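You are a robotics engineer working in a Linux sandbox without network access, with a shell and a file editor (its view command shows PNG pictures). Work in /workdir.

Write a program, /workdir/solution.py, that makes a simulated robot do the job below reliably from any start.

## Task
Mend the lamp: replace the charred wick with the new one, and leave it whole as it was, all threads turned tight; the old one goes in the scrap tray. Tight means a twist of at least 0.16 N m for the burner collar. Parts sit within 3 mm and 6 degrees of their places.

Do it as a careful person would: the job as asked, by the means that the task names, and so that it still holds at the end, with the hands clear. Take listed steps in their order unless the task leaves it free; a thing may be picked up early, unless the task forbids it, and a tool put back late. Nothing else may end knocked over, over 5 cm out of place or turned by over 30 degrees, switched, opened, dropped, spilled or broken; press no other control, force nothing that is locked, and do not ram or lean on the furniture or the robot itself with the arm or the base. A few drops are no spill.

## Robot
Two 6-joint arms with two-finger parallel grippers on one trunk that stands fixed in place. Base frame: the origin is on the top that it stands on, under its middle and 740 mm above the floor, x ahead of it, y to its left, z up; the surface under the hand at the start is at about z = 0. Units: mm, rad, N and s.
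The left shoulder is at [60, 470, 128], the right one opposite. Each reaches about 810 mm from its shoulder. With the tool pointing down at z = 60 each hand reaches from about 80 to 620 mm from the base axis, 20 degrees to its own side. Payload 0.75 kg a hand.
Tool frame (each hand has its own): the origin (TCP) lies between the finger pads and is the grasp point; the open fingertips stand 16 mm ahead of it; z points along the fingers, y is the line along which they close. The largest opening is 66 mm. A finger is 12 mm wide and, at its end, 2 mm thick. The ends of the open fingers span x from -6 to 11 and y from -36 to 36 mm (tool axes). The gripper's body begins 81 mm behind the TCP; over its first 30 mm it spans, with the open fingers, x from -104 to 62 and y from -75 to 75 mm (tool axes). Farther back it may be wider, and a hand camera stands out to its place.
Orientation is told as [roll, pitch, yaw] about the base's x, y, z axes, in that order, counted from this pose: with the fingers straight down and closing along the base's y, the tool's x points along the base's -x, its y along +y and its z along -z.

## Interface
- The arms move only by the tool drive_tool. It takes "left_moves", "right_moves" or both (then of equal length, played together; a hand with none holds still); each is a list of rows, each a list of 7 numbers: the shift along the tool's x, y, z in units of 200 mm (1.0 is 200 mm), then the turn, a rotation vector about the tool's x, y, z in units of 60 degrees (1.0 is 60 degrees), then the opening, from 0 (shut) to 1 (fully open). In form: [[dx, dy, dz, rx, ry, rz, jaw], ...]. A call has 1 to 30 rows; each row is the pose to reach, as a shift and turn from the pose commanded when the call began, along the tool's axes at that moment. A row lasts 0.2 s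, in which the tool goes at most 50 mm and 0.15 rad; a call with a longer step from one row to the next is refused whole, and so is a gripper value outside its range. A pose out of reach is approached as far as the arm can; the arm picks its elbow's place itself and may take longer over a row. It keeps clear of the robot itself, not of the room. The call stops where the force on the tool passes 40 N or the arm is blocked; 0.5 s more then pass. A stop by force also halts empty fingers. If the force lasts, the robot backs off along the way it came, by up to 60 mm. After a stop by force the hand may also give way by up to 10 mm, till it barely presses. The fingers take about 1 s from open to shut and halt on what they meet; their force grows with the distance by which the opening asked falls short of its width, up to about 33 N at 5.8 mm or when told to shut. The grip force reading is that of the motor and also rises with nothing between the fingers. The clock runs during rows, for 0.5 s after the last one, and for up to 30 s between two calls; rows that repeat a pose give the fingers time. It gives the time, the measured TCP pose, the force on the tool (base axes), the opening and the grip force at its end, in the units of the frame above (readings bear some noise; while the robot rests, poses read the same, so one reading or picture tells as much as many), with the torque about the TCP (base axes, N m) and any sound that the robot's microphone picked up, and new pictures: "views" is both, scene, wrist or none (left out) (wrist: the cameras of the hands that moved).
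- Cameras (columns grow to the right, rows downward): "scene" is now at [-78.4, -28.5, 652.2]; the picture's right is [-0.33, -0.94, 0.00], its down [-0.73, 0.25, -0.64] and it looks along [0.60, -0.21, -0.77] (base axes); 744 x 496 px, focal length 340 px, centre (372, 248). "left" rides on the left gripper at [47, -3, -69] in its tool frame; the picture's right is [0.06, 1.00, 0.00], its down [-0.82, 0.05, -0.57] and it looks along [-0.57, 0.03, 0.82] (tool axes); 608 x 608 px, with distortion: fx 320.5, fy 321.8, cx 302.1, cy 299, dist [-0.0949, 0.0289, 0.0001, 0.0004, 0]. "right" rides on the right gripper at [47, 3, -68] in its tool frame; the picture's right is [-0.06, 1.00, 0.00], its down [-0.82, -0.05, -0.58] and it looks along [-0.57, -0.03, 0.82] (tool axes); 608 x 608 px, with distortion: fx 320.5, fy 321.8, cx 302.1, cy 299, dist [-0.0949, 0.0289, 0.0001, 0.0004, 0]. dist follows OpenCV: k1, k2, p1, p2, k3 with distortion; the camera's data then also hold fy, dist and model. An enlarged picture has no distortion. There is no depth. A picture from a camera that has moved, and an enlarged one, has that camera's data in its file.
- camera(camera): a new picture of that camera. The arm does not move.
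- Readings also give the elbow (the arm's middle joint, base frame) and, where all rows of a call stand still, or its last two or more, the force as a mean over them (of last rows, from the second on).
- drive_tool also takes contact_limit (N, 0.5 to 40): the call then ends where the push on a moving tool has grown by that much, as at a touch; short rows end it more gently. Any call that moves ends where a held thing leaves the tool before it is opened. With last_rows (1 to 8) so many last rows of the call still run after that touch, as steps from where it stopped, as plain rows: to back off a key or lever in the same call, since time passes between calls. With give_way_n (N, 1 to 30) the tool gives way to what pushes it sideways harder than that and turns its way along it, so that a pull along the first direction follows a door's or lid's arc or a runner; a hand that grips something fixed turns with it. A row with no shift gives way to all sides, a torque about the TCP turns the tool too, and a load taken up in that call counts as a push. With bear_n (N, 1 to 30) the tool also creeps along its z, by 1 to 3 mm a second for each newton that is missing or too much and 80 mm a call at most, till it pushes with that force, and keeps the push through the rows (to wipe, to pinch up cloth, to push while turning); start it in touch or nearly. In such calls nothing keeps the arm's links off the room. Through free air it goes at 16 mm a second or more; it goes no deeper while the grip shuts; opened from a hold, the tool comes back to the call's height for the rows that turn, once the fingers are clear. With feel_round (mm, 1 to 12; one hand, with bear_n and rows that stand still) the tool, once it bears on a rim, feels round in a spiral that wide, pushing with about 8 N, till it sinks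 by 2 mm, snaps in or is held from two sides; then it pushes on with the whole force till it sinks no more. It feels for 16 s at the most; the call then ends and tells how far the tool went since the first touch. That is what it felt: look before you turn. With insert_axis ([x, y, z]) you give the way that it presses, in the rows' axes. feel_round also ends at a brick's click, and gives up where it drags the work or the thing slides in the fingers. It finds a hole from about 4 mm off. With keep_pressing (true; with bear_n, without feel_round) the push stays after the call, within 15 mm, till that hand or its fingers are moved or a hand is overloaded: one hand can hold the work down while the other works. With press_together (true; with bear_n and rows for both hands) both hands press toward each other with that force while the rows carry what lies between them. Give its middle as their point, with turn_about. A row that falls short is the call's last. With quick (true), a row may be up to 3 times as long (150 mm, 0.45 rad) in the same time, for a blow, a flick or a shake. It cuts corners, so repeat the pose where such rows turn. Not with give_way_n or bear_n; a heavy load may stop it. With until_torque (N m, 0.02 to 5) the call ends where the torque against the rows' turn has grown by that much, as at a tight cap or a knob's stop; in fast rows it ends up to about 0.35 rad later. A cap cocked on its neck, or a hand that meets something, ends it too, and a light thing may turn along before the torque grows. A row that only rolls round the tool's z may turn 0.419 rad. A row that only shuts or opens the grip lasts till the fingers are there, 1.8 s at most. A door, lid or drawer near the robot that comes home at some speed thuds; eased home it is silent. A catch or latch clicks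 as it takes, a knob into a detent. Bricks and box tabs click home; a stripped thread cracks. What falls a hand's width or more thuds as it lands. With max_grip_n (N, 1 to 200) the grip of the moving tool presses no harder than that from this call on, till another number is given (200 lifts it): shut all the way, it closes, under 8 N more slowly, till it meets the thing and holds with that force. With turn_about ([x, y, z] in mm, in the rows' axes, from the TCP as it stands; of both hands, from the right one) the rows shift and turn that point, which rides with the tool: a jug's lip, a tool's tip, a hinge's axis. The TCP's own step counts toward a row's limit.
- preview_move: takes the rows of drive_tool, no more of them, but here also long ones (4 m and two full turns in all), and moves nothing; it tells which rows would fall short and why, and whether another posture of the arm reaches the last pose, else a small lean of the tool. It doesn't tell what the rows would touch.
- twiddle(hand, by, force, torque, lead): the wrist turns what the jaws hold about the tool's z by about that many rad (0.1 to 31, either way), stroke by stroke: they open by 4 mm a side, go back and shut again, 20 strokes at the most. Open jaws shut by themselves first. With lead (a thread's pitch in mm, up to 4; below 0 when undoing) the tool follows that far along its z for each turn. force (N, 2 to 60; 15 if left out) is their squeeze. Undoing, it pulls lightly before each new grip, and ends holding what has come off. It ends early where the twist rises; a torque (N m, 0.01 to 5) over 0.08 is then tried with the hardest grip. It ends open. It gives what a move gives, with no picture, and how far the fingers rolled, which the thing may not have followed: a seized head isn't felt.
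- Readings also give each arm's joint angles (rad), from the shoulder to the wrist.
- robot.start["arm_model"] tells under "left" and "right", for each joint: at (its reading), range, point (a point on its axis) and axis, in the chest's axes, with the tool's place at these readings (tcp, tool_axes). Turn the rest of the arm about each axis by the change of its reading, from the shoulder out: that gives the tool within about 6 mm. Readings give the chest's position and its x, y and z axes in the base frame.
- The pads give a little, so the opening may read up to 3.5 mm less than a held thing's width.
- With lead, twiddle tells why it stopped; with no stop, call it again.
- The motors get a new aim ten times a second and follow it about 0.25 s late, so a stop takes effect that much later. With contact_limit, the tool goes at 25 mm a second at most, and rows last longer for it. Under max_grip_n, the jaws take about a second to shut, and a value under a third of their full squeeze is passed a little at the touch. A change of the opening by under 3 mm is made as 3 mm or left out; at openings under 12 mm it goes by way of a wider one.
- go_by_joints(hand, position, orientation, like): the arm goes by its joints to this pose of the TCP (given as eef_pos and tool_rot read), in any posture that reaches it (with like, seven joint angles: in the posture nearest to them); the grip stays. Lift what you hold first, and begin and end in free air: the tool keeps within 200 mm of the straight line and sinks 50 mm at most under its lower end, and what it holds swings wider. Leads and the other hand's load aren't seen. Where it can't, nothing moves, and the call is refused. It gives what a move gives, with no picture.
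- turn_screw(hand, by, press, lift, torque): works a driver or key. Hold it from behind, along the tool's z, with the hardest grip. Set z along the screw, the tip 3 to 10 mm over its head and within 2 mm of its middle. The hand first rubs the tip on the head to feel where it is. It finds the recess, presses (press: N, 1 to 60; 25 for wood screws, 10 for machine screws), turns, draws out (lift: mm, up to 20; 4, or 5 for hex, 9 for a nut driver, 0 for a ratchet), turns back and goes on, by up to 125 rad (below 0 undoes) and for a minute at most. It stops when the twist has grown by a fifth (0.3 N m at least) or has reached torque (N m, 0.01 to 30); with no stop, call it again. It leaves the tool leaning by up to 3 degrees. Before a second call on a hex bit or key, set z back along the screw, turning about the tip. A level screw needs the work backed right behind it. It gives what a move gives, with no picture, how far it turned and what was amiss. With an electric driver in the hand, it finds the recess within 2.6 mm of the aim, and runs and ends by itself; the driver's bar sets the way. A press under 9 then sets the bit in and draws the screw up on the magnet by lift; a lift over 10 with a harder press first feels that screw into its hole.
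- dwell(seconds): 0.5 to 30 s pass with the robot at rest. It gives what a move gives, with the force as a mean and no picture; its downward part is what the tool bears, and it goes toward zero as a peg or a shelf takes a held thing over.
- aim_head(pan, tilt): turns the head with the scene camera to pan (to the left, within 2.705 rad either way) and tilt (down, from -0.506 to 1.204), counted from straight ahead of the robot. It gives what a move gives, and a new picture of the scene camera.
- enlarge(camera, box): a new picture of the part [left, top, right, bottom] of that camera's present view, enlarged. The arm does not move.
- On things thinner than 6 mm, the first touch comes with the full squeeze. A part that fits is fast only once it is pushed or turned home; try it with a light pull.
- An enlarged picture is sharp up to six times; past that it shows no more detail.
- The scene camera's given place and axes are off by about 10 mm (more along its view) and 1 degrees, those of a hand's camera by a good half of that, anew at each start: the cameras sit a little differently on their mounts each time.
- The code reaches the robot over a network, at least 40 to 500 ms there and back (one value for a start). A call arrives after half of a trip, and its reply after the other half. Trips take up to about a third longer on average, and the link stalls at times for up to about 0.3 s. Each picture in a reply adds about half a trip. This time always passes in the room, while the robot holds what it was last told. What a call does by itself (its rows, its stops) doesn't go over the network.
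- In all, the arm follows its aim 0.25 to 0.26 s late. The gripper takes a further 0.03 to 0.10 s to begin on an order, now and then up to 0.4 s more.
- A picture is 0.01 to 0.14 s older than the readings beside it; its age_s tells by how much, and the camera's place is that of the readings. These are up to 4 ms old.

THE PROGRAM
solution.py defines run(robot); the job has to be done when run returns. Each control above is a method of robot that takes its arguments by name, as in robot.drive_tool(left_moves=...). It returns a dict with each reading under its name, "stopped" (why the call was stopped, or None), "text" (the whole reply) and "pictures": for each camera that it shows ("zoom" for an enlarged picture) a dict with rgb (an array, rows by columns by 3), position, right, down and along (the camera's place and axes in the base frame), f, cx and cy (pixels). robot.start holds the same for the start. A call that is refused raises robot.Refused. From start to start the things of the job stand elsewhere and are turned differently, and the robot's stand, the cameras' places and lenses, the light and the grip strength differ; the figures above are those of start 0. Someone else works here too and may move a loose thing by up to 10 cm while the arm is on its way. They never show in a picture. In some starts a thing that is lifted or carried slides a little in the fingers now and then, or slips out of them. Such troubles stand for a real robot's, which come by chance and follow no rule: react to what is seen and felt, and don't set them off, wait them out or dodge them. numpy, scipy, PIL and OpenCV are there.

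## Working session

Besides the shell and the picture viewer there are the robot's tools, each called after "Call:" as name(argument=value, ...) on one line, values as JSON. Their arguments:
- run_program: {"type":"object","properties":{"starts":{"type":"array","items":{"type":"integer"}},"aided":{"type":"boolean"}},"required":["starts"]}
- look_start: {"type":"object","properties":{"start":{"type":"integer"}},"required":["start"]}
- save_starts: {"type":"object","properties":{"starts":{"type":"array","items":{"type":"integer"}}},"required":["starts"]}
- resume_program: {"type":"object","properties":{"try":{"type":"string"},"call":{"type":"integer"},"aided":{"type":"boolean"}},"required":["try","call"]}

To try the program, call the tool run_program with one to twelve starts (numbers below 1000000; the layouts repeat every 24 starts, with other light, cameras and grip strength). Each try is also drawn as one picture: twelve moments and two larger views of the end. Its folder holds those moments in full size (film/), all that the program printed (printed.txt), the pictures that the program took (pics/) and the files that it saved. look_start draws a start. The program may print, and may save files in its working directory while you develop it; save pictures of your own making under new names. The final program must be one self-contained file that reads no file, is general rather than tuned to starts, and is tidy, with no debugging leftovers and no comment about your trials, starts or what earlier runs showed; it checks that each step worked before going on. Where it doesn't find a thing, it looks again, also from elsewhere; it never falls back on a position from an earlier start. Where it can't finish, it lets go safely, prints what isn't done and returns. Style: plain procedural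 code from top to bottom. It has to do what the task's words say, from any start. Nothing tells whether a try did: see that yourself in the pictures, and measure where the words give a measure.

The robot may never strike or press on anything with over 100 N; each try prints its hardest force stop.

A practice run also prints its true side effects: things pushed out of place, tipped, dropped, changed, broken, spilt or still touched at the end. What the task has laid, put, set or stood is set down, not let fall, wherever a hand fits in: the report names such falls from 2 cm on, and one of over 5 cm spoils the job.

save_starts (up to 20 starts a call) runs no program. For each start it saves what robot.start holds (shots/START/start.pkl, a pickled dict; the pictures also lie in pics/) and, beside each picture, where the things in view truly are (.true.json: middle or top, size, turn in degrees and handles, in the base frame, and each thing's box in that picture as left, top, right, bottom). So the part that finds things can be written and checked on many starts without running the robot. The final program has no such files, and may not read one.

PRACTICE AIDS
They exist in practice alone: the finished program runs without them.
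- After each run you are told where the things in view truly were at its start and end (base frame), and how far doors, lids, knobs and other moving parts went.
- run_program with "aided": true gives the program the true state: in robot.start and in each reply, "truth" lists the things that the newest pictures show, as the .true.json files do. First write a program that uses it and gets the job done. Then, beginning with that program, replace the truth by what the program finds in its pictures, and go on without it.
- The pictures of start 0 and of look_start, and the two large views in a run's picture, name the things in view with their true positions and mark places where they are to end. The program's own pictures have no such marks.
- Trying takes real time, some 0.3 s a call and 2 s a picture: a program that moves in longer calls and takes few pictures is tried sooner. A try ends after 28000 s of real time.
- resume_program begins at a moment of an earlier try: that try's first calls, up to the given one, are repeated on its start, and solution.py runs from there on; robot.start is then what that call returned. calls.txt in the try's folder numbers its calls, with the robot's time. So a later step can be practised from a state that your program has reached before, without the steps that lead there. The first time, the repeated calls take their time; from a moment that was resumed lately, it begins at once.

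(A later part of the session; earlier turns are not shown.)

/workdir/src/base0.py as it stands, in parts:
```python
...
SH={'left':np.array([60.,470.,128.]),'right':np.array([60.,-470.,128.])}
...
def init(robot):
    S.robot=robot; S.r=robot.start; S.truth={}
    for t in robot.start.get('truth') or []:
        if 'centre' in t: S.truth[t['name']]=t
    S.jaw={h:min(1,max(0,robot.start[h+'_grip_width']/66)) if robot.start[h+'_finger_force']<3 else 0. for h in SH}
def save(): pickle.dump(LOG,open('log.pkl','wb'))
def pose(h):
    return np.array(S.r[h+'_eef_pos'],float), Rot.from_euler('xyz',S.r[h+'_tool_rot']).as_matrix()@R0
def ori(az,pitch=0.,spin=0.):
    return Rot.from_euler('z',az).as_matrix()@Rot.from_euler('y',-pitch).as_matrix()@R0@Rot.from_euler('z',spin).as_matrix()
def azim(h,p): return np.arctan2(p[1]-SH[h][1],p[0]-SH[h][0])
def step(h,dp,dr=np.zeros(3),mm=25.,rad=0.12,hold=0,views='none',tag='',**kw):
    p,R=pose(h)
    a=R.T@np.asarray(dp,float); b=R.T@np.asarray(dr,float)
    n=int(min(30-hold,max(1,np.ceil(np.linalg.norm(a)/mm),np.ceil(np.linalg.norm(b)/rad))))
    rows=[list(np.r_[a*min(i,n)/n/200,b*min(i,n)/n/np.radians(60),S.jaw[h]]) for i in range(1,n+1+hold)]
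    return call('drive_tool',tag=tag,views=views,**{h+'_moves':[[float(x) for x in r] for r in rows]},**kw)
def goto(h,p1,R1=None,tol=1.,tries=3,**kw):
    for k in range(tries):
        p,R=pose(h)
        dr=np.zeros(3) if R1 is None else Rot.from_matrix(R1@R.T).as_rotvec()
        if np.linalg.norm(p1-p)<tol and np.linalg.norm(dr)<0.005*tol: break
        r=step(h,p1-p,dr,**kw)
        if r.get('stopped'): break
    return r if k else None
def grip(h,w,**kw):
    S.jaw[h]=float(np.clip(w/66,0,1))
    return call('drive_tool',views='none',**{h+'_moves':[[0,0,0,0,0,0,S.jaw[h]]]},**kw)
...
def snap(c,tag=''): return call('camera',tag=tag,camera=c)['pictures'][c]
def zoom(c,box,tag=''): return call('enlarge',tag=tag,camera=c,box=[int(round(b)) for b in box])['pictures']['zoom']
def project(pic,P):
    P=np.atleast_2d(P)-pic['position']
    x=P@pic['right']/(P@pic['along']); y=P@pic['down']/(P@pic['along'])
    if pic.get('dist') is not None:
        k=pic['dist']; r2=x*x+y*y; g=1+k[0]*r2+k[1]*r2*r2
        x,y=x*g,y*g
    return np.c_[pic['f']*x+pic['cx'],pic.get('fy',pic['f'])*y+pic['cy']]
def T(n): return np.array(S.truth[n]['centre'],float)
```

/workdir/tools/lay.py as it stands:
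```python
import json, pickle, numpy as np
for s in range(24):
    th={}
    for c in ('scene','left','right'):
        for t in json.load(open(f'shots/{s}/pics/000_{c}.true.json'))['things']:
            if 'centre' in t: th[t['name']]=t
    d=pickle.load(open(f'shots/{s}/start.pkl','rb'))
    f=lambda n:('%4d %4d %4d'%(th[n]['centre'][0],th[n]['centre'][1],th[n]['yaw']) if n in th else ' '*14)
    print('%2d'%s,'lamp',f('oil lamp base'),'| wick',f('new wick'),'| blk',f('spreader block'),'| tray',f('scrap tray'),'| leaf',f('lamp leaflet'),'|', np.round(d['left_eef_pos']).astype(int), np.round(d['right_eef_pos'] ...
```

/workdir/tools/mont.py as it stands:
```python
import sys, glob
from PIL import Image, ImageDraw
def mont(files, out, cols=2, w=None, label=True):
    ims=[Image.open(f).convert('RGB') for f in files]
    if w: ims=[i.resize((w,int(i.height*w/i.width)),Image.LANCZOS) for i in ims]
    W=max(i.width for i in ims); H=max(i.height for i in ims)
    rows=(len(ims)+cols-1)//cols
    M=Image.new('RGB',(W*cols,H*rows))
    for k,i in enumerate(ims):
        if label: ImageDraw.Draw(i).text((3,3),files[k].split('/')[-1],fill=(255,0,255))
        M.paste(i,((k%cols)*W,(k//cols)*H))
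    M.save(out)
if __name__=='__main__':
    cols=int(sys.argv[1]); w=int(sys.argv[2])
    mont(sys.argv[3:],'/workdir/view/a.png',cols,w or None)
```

View /workdir/view/a.png

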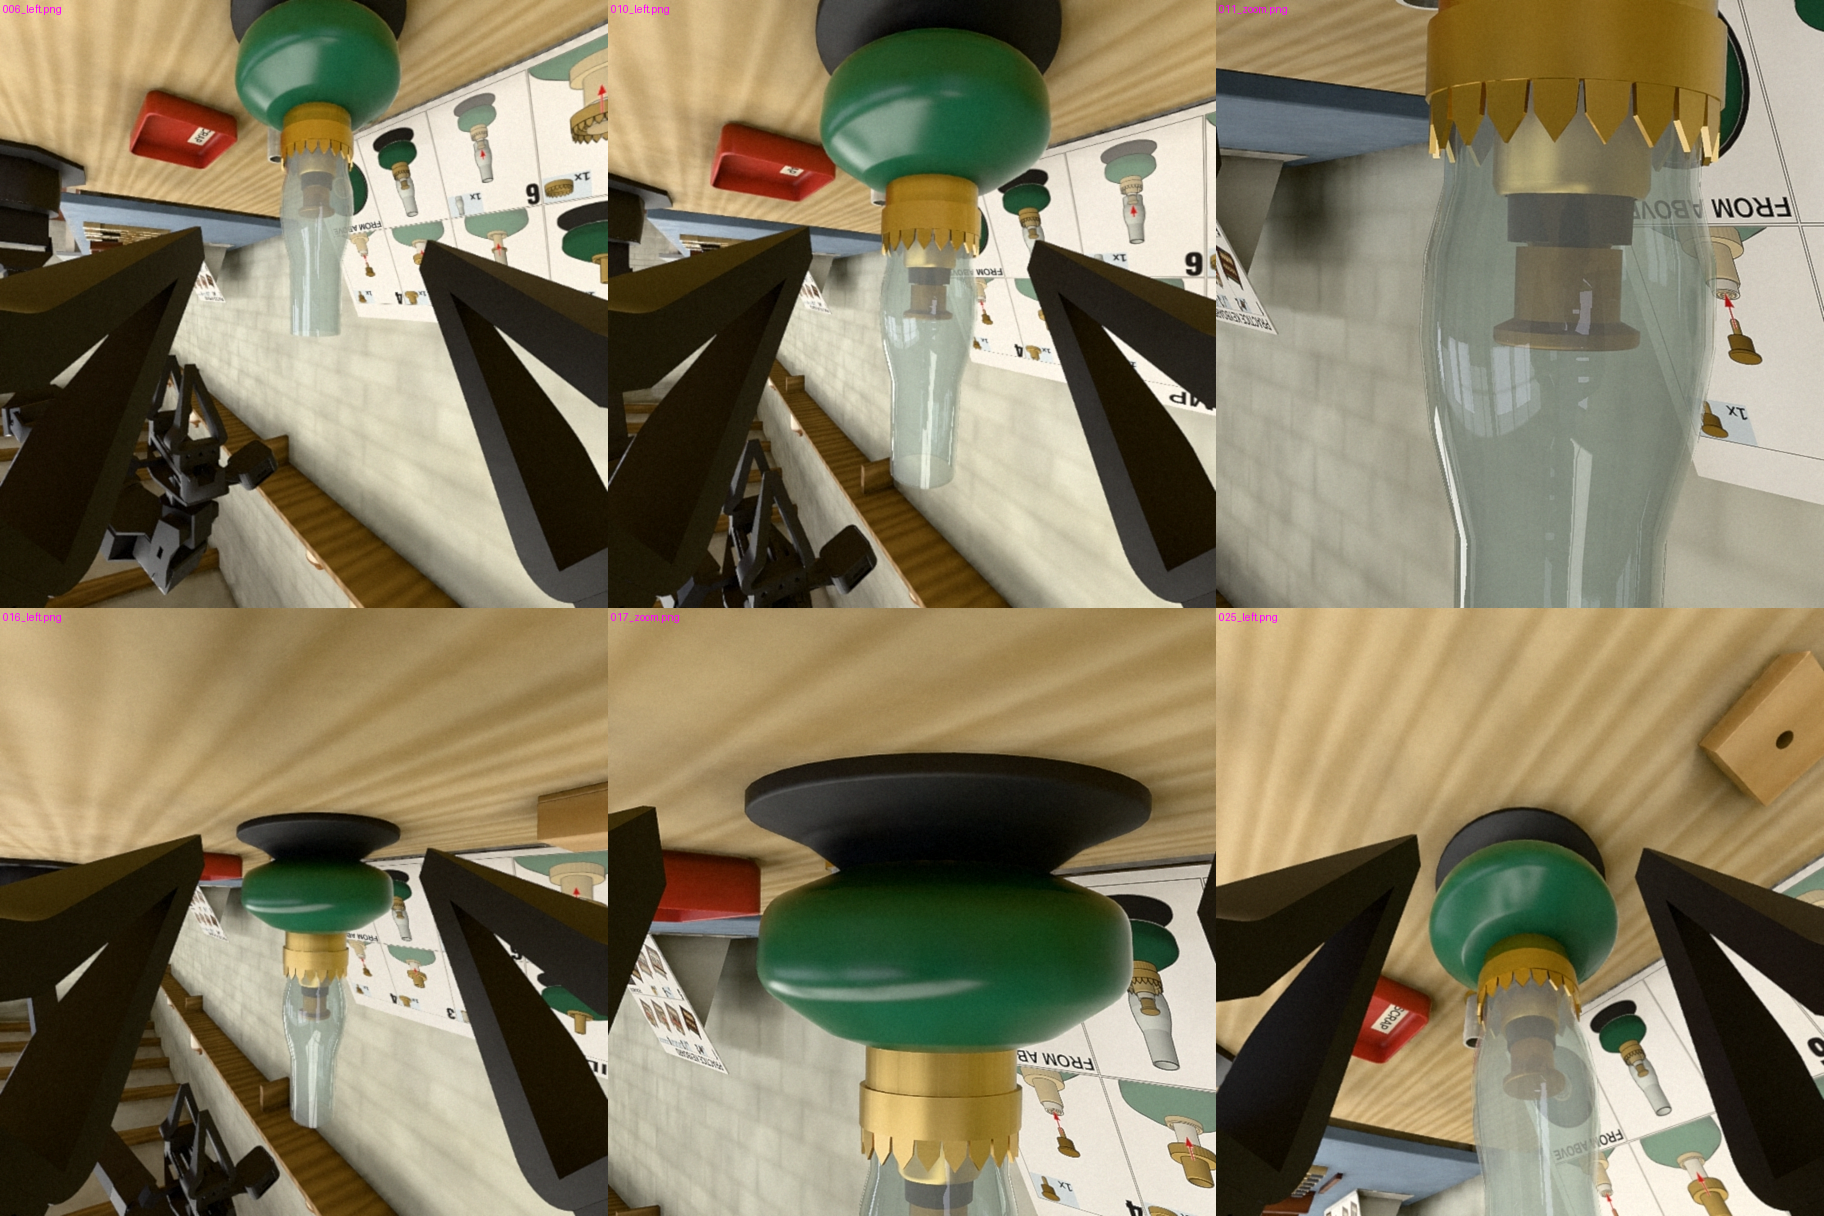

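```bash
cd /workdir
cat > tools/rect.py <<'E'
import numpy as np, cv2, pickle, sys
sys.path.insert(0,'src')
from base0 import project
from scipy.spatial.transform import Rotation as Rot
def rect(pic,o,a,rmax,z0,z1,s=6):
    a=np.array(a,float);a/=np.linalg.norm(a)
    c=pic['position']-o; h=c@a; u=c-h*a; D=np.linalg.norm(u); u/=D; v=np.cross(a,u)
    r,z=np.meshgrid(np.arange(-rmax,rmax,1/s),np.arange(z1,z0,-1/s))
    ct=np.abs(r)/D; P=o+z[...,None]*a+(np.abs(r)*ct)[...,None]*u+(r*np.sqrt(1-ct**2))[...,None]*v
    uv=project(pic,P.reshape(-1,3)).reshape(*r.shape,2).astype(np.float32)
    im=cv2.remap(pic['rgb'],uv[...,0],uv[...,1],cv2.INTER_CUBIC)
    for zz in range(int(np.ceil(z0/10))*10,int(z1),10):
        y=int((z1-zz)*s); im[y,::4]=(255,0,255); cv2.putText(im,str(zz),(2,y-2),0,.4,(0,0,255))
    for rr in range(-int(rmax/10)*10,int(rmax),10):
        x=int((rr+rmax)*s); im[::4,x]=(255,0,255); cv2.putText(im,str(rr),(x+2,10),0,.4,(0,0,255))
    return im
E
cat > src/fit0.py <<'E'
import numpy as np, cv2
from scipy.spatial.transform import Rotation as Rot
def unit(v): return v/np.linalg.norm(v,axis=-1,keepdims=True)
def project(pic,P):
    P=np.asarray(P,float)-pic['position']
    w=np.maximum(P@pic['along'],1.)
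    x=P@pic['right']/w; y=P@pic['down']/w
    if pic.get('dist') is not None:
        k=pic['dist']; r2=np.minimum(x*x+y*y,2.5); g=1+k[0]*r2+k[1]*r2*r2
        x,y=x*g+2*k[2]*x*y+k[3]*(r2+2*x*x),y*g+k[2]*(r2+2*y*y)+2*k[3]*x*y
    return np.stack([pic['f']*x+pic['cx'],pic.get('fy',pic['f'])*y+pic['cy']],-1)
def ray(pic,uv):
    uv=np.asarray(uv,float)
    x0=(uv[...,0]-pic['cx'])/pic['f']; y0=(uv[...,1]-pic['cy'])/pic.get('fy',pic['f'])
    x,y=x0,y0
    if pic.get('dist') is not None:
        k=pic['dist']
        for _ in range(10):
            r2=x*x+y*y; g=1+k[0]*r2+k[1]*r2*r2
            x,y=(x0-2*k[2]*x*y-k[3]*(r2+2*x*x))/g,(y0-k[2]*(r2+2*y*y)-2*k[3]*x*y)/g
    return unit(x[...,None]*pic['right']+y[...,None]*pic['down']+pic['along'])
E
python3 - <<'E'
import sys; sys.path[:0]=['/workdir/tools','/workdir/src']
import pickle, numpy as np, cv2
from rect import rect
from fit0 import *
from scipy.optimize import least_squares
L=pickle.load(open('/workdir/runs/005_start0/log.pkl','rb'))
P={e['tag']:list(e['pics'].values())[0] for e in L if e['pics']}
for k,p in P.items(): print(k,p['position'],p['along'],p['f'],p['cx'],p['cy'], project(p,[[338,31,0],[338,31,85],[338,31,160],[338,31,253]]).round().tolist())
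E
```

```text
side220 [200.  243.9 218.1] [ 0.56   -0.8285 -0.0096] 320.5 302.1 299.0 [[309.0, 42.0], [304.0, 138.0], [299.0, 229.0], [294.0, 346.0]]
side140 [233.  190.6 141.2] [ 0.5644 -0.8254  0.0091] 320.5 302.1 299.0 [[309.0, 67.0], [301.0, 202.0], [295.0, 327.0], [287.0, 478.0]]
z140 [232.9 190.6 141.2] [ 0.5651 -0.8249  0.009 ] 956.1 298.2 288.6 [[319.0, -431.0], [296.0, -3.0], [276.0, 373.0], [252.0, 835.0]]
side55 [184.8 268.3  55. ] [ 0.5611 -0.8278  0.0032] 320.5 302.1 299.0 [[298.0, 235.0], [293.0, 332.0], [289.0, 416.0], [285.0, 514.0]]
z55 [184.8 268.3  55. ] [ 0.5611 -0.8278  0.0031] 786.1 299.3 378.5 [[289.0, 222.0], [278.0, 459.0], [268.0, 667.0], [255.0, 925.0]]
top [252.  159.6 223.7] [ 0.3411 -0.4811 -0.8076] 320.5 302.1 299.0 [[297.0, 291.0], [295.0, 367.0], [293.0, 490.0], [283.0, 938.0]]
```

```bash
cd /workdir; cat >> src/fit0.py <<'E'
def frame(a):
    u=unit(np.cross([0.,1.,0.] if abs(a[1])<0.9 else [1.,0.,0.],a))
    return u,np.cross(a,u)
def shape(points):
    """points (r,z,flag) counter-clockwise in (r,z): up the outside. flag: 0 smooth, 1 crease drawn, -1 segment that starts here gives no edges"""
    p=np.array([q[:2] for q in points],float); fl=np.array([q[2] if len(q)>2 else 0 for q in points])
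    z0=p[:,1].min()-1
    m=np.zeros((int((p[:,1].max()-z0+1)*4)+1,int(p[:,0].max()*4)+6),np.uint8)
    cv2.fillPoly(m,[np.round((p-[0,z0])*4*16).astype(np.int32)],1,shift=4)
    m=cv2.erode(m,np.ones((3,3),np.uint8),borderType=cv2.BORDER_REPLICATE)
    return dict(p=p,flag=fl,mask=m,z0=z0,rmax=p[:,0].max(),zmin=p[:,1].min(),zmax=p[:,1].max())
def outline(sh,o,a,C,step=1.5):
    p=sh['p']; c=C-o; h=c@a; u=c-h*a; D=max(np.linalg.norm(u),1e-6); u=u/D; v=np.cross(a,u)
    d=np.diff(p,axis=0); ln=np.linalg.norm(d,axis=1); n=np.c_[d[:,1],-d[:,0]]/ln[:,None]
    out=[]
    for i in range(len(d)):
        if abs(n[i,0])>1e-6 and sh['flag'][i]>=0:
            ct=(n[i,0]*p[i,0]+n[i,1]*(p[i,1]-h))/(n[i,0]*D)
            if abs(ct)<1 and n[i,0]>0:
                k=max(1,int(ln[i]/step)); t=(np.arange(k)+.5)/k
                for s in (1,-1):
                    out.append(np.c_[np.full(k,i),t,np.full(k,s*np.arccos(ct)),np.tile(n[i],(k,1)),np.zeros(k),np.ones(k)])
        if i>0 and p[i,0]>0 and (sh['flag'][i]>=0):
            k=max(16,int(2*np.pi*p[i,0]/step)); th=(np.arange(k)+.5)/k*2*np.pi-np.pi
            f=[n[j,0]*(D*np.cos(th)-p[i,0])+n[j,1]*(h-p[i,1])>0 for j in (i-1,i)]
            convex=d[i-1,0]*d[i,1]-d[i-1,1]*d[i,0]>0
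            sil=(f[0]!=f[1])&convex
            keep=sil|(f[0]&f[1]&(sh['flag'][i]==1))
            k=keep.sum(); nn=unit(n[i-1]+n[i])
            out.append(np.c_[np.full(k,i),np.zeros(k),th[keep],np.tile(nn,(k,1)),np.ones(k),sil[keep]])
    q=np.vstack(out); i=q[:,0].astype(int); t=q[:,1:2]; th=q[:,2:3]
    rz=p[i]+t*d[i]; e=np.cos(th)*u+np.sin(th)*v
    P=o+rz[:,:1]*e+rz[:,1:]*a; N=q[:,3:4]*e+q[:,4:5]*a
    Tn=np.where(q[:,5:6]>0,np.cross(a,e),np.cross(N,np.cross(a,e)))
    return dict(P=P,N=N,T=Tn,e=e,i=i,t=t[:,0],rz=rz,sil=q[:,6]>0,rim=q[:,5]>0)
def hidden(P,C,sh,o,a,start=0.3):
    d=C-P; L=np.linalg.norm(d,axis=1); d=d/L[:,None]
    mid=o+a*(sh['zmin']+sh['zmax'])/2; rad=np.hypot(sh['rmax'],(sh['zmax']-sh['zmin'])/2)
    tc=((mid-P)*d).sum(1); hw=np.sqrt(np.maximum(rad**2-((mid-P)**2).sum(1)+tc**2,0))
    t0=np.maximum(tc-hw,start); t1=np.minimum(tc+hw,L); ok=t1>t0
    res=np.zeros(len(P),bool)
    if ok.any():
        t=t0[ok,None]+(t1-t0)[ok,None]*np.linspace(0,1,int(rad*2)+2)
        q=P[ok]-o; z=(q@a)[:,None]+t*(d[ok]@a)[:,None]
        r=np.sqrt(np.maximum((q*q).sum(1)[:,None]+2*t*(q*d[ok]).sum(1)[:,None]+t*t-z*z,0))
        m=sh['mask']
        res[ok]=m[np.clip(((z-sh['z0'])*4+.5).astype(int),0,m.shape[0]-1),np.minimum((r*4+.5).astype(int),m.shape[1]-1)].any(1)
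    return res
def edges(pic,bodies,others=(),step=1.5):
    """bodies: (shape,o,a) whose edges are wanted; others only hide"""
    C=pic['position']; E=[]
    for k,(sh,o,a) in enumerate(bodies):
        e=outline(sh,o,a,C,step); e['k']=np.full(len(e['P']),k); E.append(e)
    e={k:np.concatenate([x[k] for x in E]) for k in E[0]}
    uv=project(pic,e['P']); H,W=pic['rgb'].shape[:2]
    ok=(uv[:,0]>3)&(uv[:,0]<W-4)&(uv[:,1]>3)&(uv[:,1]<H-4)&((e['P']-C)@pic['along']>15)
    Q=e['P']+0.25*e['N']
    for sh,o,a in list(bodies)+list(others):
        if sh.get('clear'): continue
        ok[ok]=~hidden(Q[ok],C,sh,o,a)
    e={k:x[ok] for k,x in e.items()}; uv=uv[ok]
    t=unit(project(pic,e['P']+0.05*e['T'])-uv+1e-9); n=np.c_[t[:,1],-t[:,0]]
    n*=np.sign(((project(pic,e['P']+0.05*e['N'])-uv)*n).sum(1)+1e-12)[:,None]
    e['uv']=uv; e['n']=n
    return e
def strip(img,uv,n,w,ds=0.5):
    s=np.arange(-w,w+ds/2,ds); t=np.c_[-n[:,1],n[:,0]]; acc=0
    for k in (-1.2,0,1.2):
        q=(uv[:,None]+k*t[:,None]+s[None,:,None]*n[:,None]).astype(np.float32)
        acc=acc+cv2.remap(img,q[...,0],q[...,1],cv2.INTER_LINEAR,borderMode=cv2.BORDER_REPLICATE)
    return s,acc/3
def smooth(pic):
    if 'img' not in pic: pic['img']=cv2.GaussianBlur(pic['rgb'].astype(np.float32),(0,0),0.7)
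    return pic['img']
def match(pic,e,sig):
    """for each edge point: offset along n to the likeliest edge and weight"""
    s,c=strip(smooth(pic),e['uv'],e['n'],3*sig+2)
    g=np.linalg.norm(c[:,2:]-c[:,:-2],axis=2); s=s[1:-1]
    peak=(g[:,1:-1]>=g[:,:-2])&(g[:,1:-1]>g[:,2:])
    g0,g1,g2=g[:,:-2],g[:,1:-1],g[:,2:]
    pos=s[1:-1]+0.25*np.clip((g0-g2)/np.minimum(g0-2*g1+g2,-1e-6),-2,2)
    like=peak*(g1**2/(g1**2+15.**2))*np.exp(-0.5*(pos/sig)**2)
    j=like.argmax(1); r=np.arange(len(j))
    return pos[r,j],like[r,j]**2/(like.sum(1)+0.1)
def draw(pic,e,z=2,col=(255,0,255),im=None):
    if im is None: im=cv2.resize(pic['rgb'],None,fx=z,fy=z,interpolation=cv2.INTER_CUBIC)
    for u in e['uv']:
        cv2.circle(im,(int(round((u[0]+.5)*z-.5)),int(round((u[1]+.5)*z-.5))),1 if z>1 else 0,col,-1)
    return im
def fit(pic,shapes,o,a,sigs=(8,5,3,2,1.2,1.2),others=(),step=1.5,tilt=0.1):
    a0=a.copy()
    for sig in sigs:
        for _ in range(2):
            e=edges(pic,[(s,o,a) for s in shapes],others,step)
            off,w=match(pic,e,sig)
            J=jac(pic,e,o,a)
            u,v=frame(a); Pm=np.diag([1e-3]*3+[1/tilt**2]*2)
            b=np.r_[0,0,0,np.cross(a,a0)@u,np.cross(a,a0)@v]
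            x=np.linalg.solve((J.T*w)@J/sig**2+Pm,(J.T*w)@off/sig**2+Pm@b)
            o=o+x[:3]; a=Rot.from_rotvec(x[3]*u+x[4]*v).apply(a)
    return o,a,e,off,w
def grad(pic,e):
    return np.stack([((project(pic,e['P']+0.05*x)-e['uv'])*e['n']).sum(1)/0.05 for x in np.eye(3)],1)
def jac(pic,e,o,a):
    G=grad(pic,e); M=np.cross(e['P']-o,G); u,v=frame(a)
    return np.c_[G,M@u,M@v]
E
cat > tools/t1.py <<'E'
import sys; sys.path[:0]=['/workdir/tools','/workdir/src']
import pickle, numpy as np, cv2
from rect import rect
from fit0 import *
L=pickle.load(open('/workdir/runs/005_start0/log.pkl','rb'))
P={e['tag']:list(e['pics'].values())[0] for e in L if e['pics']}
B=shape([(0,0),(70,0),(70,6),(38,24,-1),(40,26,-1),(60,38),(65,48),(65,58,-1),(22,85,-1),(0,85)])
C=shape([(0,85,-1),(27,85,1),(27,99,-1),(29,99,1),(29,112,-1),(0,112)])
def turn(pic,o,a,uvp,uvt):
    r=np.cross(ray(pic,uvp),ray(pic,uvt)); R=Rot.from_rotvec(r)
    return pic['position']+R.apply(o-pic['position']),R.apply(a)
p=P['z55']; o,a=turn(p,np.array([338,31,0.]),np.array([0,0,1.]),[278,459],[333,440])
o,a,e,off,w=fit(p,[B,C],o,a)
print(o,a)
cv2.imwrite('view/a.png',np.hstack([rect(p,o,a,76,-8,144,6),cv2.resize(draw(p,e),(912,912))])[...,::-1])
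E
python3 tools/t1.py
```

```text
[350.28824924  42.71482787  -8.80701157] [3.73078352e-02 1.03633734e-04 9.99303815e-01]
```

View /workdir/view/a.png

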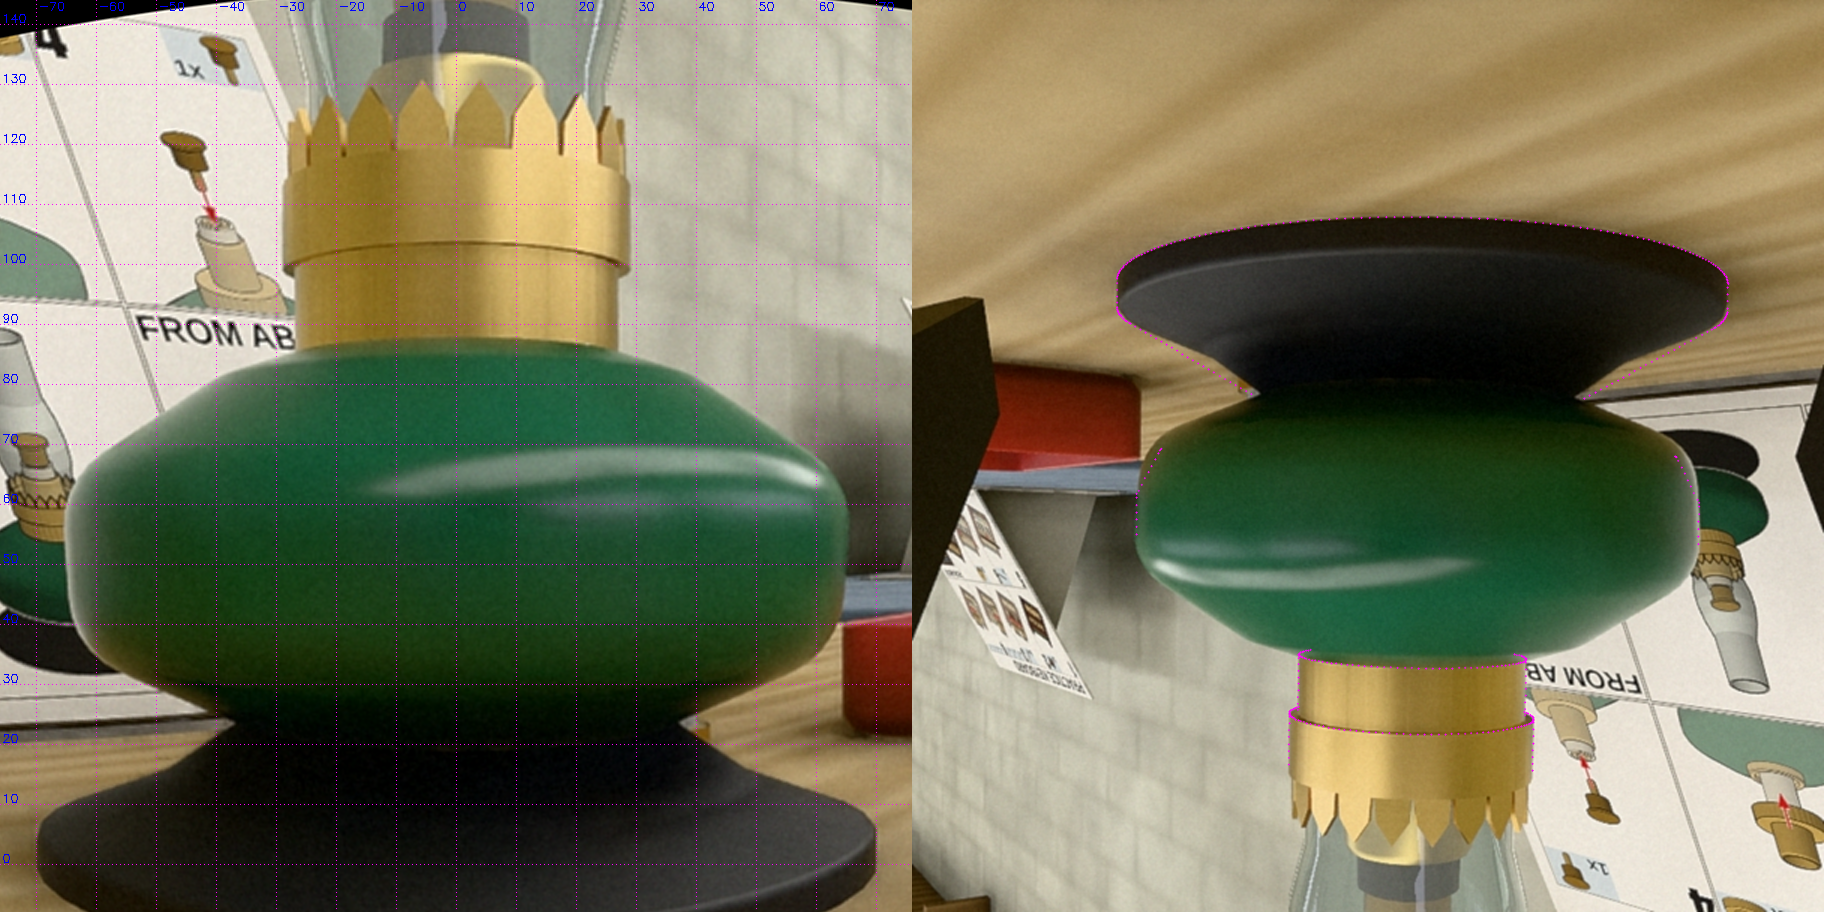

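```bash
cd /workdir; cat > src/e2.py <<'E'
def run(robot):
    init(robot)
    L=T('oil lamp base'); rng=np.random.default_rng(int(L[0]))
    goto('right',np.array([300,-470,325.]),ori(0),tries=1)
    for h in ('left','right'):
        az=azim(h,L); u=np.array([np.cos(az),np.sin(az),0]); v=np.cross([0,0,1],u)
        d0=np.linalg.norm((L-SH[h])[:2])
        p,R=pose(h)
        goto(h,np.r_[(L-u*190)[:2],300],ori(az,0.3),tries=1)
        pz=project(robot.start['pictures']['scene'],L+[0,0,40])[0]
        views=[(150,0,290,10,0),(150,0,200,0,0),(160,0,120,0,0),(160,0,120,30,0),(140,0,100,45,0),(140,0,180,35,0),(100,0,220,30,0),
               (160,60,180,0,25),(160,-60,180,0,-25),(120,130,160,0,50),(120,-130,160,0,-50),(160,0,200,0,0)]
        for d,s,z,pt,sp in views:
            P=np.r_[(L-u*d+v*s)[:2],z]
            goto(h,P,ori(az,np.radians(pt),np.radians(sp)),tries=2)
            snap(h,'v')
        if h=='left':
            for ax in (0,1,2):
                e=(u,v,np.array([0,0,1.]))[ax]
                for s in [1]*6+[-1]*8+[1]*2:
                    step(h,e*s*1.0,tag='s%d %d'%(ax,s))
                    if s==1 and False: snap(h,'s')
                snap(h,'s')
        goto(h,np.r_[(L-u*190)[:2],300],ori(az,0.3),tries=1)
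        for w in (40,20,0,66):
            grip(h,w); snap(h,'w%d'%w)
        goto(h,np.array([300,SH[h][1],325.]),ori(0),tries=1)
    zoom('scene',[pz[0]-105,pz[1]-70,pz[0]+105,pz[1]+70],'scene')
    save()
E
cat src/base0.py src/e2.py > solution.py
```

```text
(no output)
```

Call:
run_program(starts=[0,8,13], aided=true)

```text
start 0: the program ran to its end; ended at 131 s after 147 calls; force stops 0; side effects: none; picture: runs/006_start0/film.png
truly, at the start (base frame, mm): oil lamp base middle [338.0, 31.0, 71.0], turned -83.0 degrees; new wick middle [381.0, -114.0, 28.0], turned 149.0 degrees; flame spreader middle [338.0, 31.0, 142.0], turned -83.0 degrees; chimney gallery middle [338.0, 31.0, 111.0], turned -84.0 degrees; glass chimney middle [338.0, 31.0, 178.0], turned -84.0 degrees; burner collar middle [338.0, 31.0, 108.0], turned -83.0 degrees; charred wick middle [338.0, 31.0, 113.0], turned -83.0 degrees; scrap tray top [282.0, -198.0, 4.0], turned -94.0 degrees; scrap tray middle [282.0, -198.0, 15.0], turned -94.0 degrees; spreader block middle [400.0, 220.0, 12.0], turned -90.0 degrees; lamp leaflet middle [596.0, -1.0, 133.0], turned -99.0 degrees
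truly, at the end (base frame, mm): oil lamp base middle [338.0, 31.0, 71.0], turned -83.0 degrees; new wick middle [381.0, -114.0, 28.0], turned 149.0 degrees; flame spreader middle [338.0, 31.0, 142.0], turned -83.0 degrees; chimney gallery middle [338.0, 31.0, 111.0], turned -83.0 degrees; glass chimney middle [338.0, 32.0, 178.0], turned -84.0 degrees; burner collar middle [338.0, 31.0, 108.0], turned -83.0 degrees; charred wick middle [338.0, 31.0, 113.0], turned -83.0 degrees; scrap tray top [282.0, -198.0, 4.0], turned -94.0 degrees; spreader block middle [400.0, 220.0, 12.0], turned -90.0 degrees; scrap tray middle [282.0, -198.0, 15.0], turned -94.0 degrees

start 8: the program ran to its end; ended at 147 s after 146 calls; force stops 0; side effects: none; picture: runs/006_start8/film.png
truly, at the start (base frame, mm): oil lamp base middle [281.0, 49.0, 71.0], turned -79.0 degrees; new wick middle [410.0, 48.0, 28.0], turned -156.0 degrees; flame spreader middle [281.0, 49.0, 142.0], turned -79.0 degrees; chimney gallery middle [281.0, 49.0, 111.0], turned -79.0 degrees; glass chimney middle [281.0, 49.0, 178.0], turned -79.0 degrees; burner collar middle [281.0, 49.0, 108.0], turned -79.0 degrees; charred wick middle [281.0, 49.0, 113.0], turned -79.0 degrees; scrap tray top [250.0, -229.0, 4.0], turned -93.0 degrees; scrap tray middle [250.0, -229.0, 15.0], turned -93.0 degrees; spreader block middle [400.0, 270.0, 12.0], turned -90.0 degrees; lamp leaflet middle [613.0, 206.0, 133.0], turned -105.0 degrees
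truly, at the end (base frame, mm): oil lamp base middle [281.0, 49.0, 71.0], turned -79.0 degrees; new wick middle [410.0, 48.0, 28.0], turned -156.0 degrees; flame spreader middle [281.0, 49.0, 142.0], turned -79.0 degrees; chimney gallery middle [281.0, 49.0, 111.0], turned -79.0 degrees; glass chimney middle [282.0, 50.0, 178.0], turned -80.0 degrees; burner collar middle [281.0, 49.0, 108.0], turned -79.0 degrees; charred wick middle [281.0, 49.0, 113.0], turned -79.0 degrees; scrap tray top [250.0, -229.0, 4.0], turned -93.0 degrees; spreader block middle [400.0, 270.0, 12.0], turned -90.0 degrees; scrap tray middle [250.0, -229.0, 15.0], turned -93.0 degrees

start 13: the program ran to its end; ended at 138 s after 145 calls; force stops 0; side effects: none; picture: runs/006_start13/film.png
truly, at the start (base frame, mm): oil lamp base middle [331.0, 61.0, 71.0], turned -60.0 degrees; new wick middle [332.0, -70.0, 28.0], turned -104.0 degrees; flame spreader middle [331.0, 61.0, 142.0], turned -60.0 degrees; chimney gallery middle [331.0, 61.0, 111.0], turned -60.0 degrees; glass chimney middle [331.0, 61.0, 178.0], turned -60.0 degrees; burner collar middle [331.0, 61.0, 108.0], turned -60.0 degrees; charred wick middle [331.0, 61.0, 113.0], turned -60.0 degrees; scrap tray top [267.0, -285.0, 4.0], turned -54.0 degrees; spreader block middle [400.0, 220.0, 12.0], turned -90.0 degrees; scrap tray middle [267.0, -285.0, 15.0], turned -54.0 degrees; lamp leaflet middle [604.0, -20.0, 133.0], turned -84.0 degrees
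truly, at the end (base frame, mm): oil lamp base middle [331.0, 61.0, 71.0], turned -60.0 degrees; new wick middle [332.0, -70.0, 28.0], turned -104.0 degrees; flame spreader middle [331.0, 61.0, 142.0], turned -60.0 degrees; chimney gallery middle [331.0, 61.0, 111.0], turned -60.0 degrees; glass chimney middle [331.0, 61.0, 178.0], turned -42.0 degrees; burner collar middle [331.0, 61.0, 108.0], turned -60.0 degrees; charred wick middle [331.0, 61.0, 113.0], turned -60.0 degrees; scrap tray top [267.0, -285.0, 4.0], turned -54.0 degrees; scrap tray middle [267.0, -285.0, 15.0], turned -54.0 degrees; spreader block middle [400.0, 220.0, 12.0], turned -90.0 degrees
```

```bash
cd /workdir; ls runs; D=$(ls -d runs/*start0 | tail -1); python3 tools/mont.py 6 300 $(ls $D/pics/*.png | grep -v /000_)
```

```text
003_start3
004_start3
005_start0
006_start0
006_start13
006_start8
```

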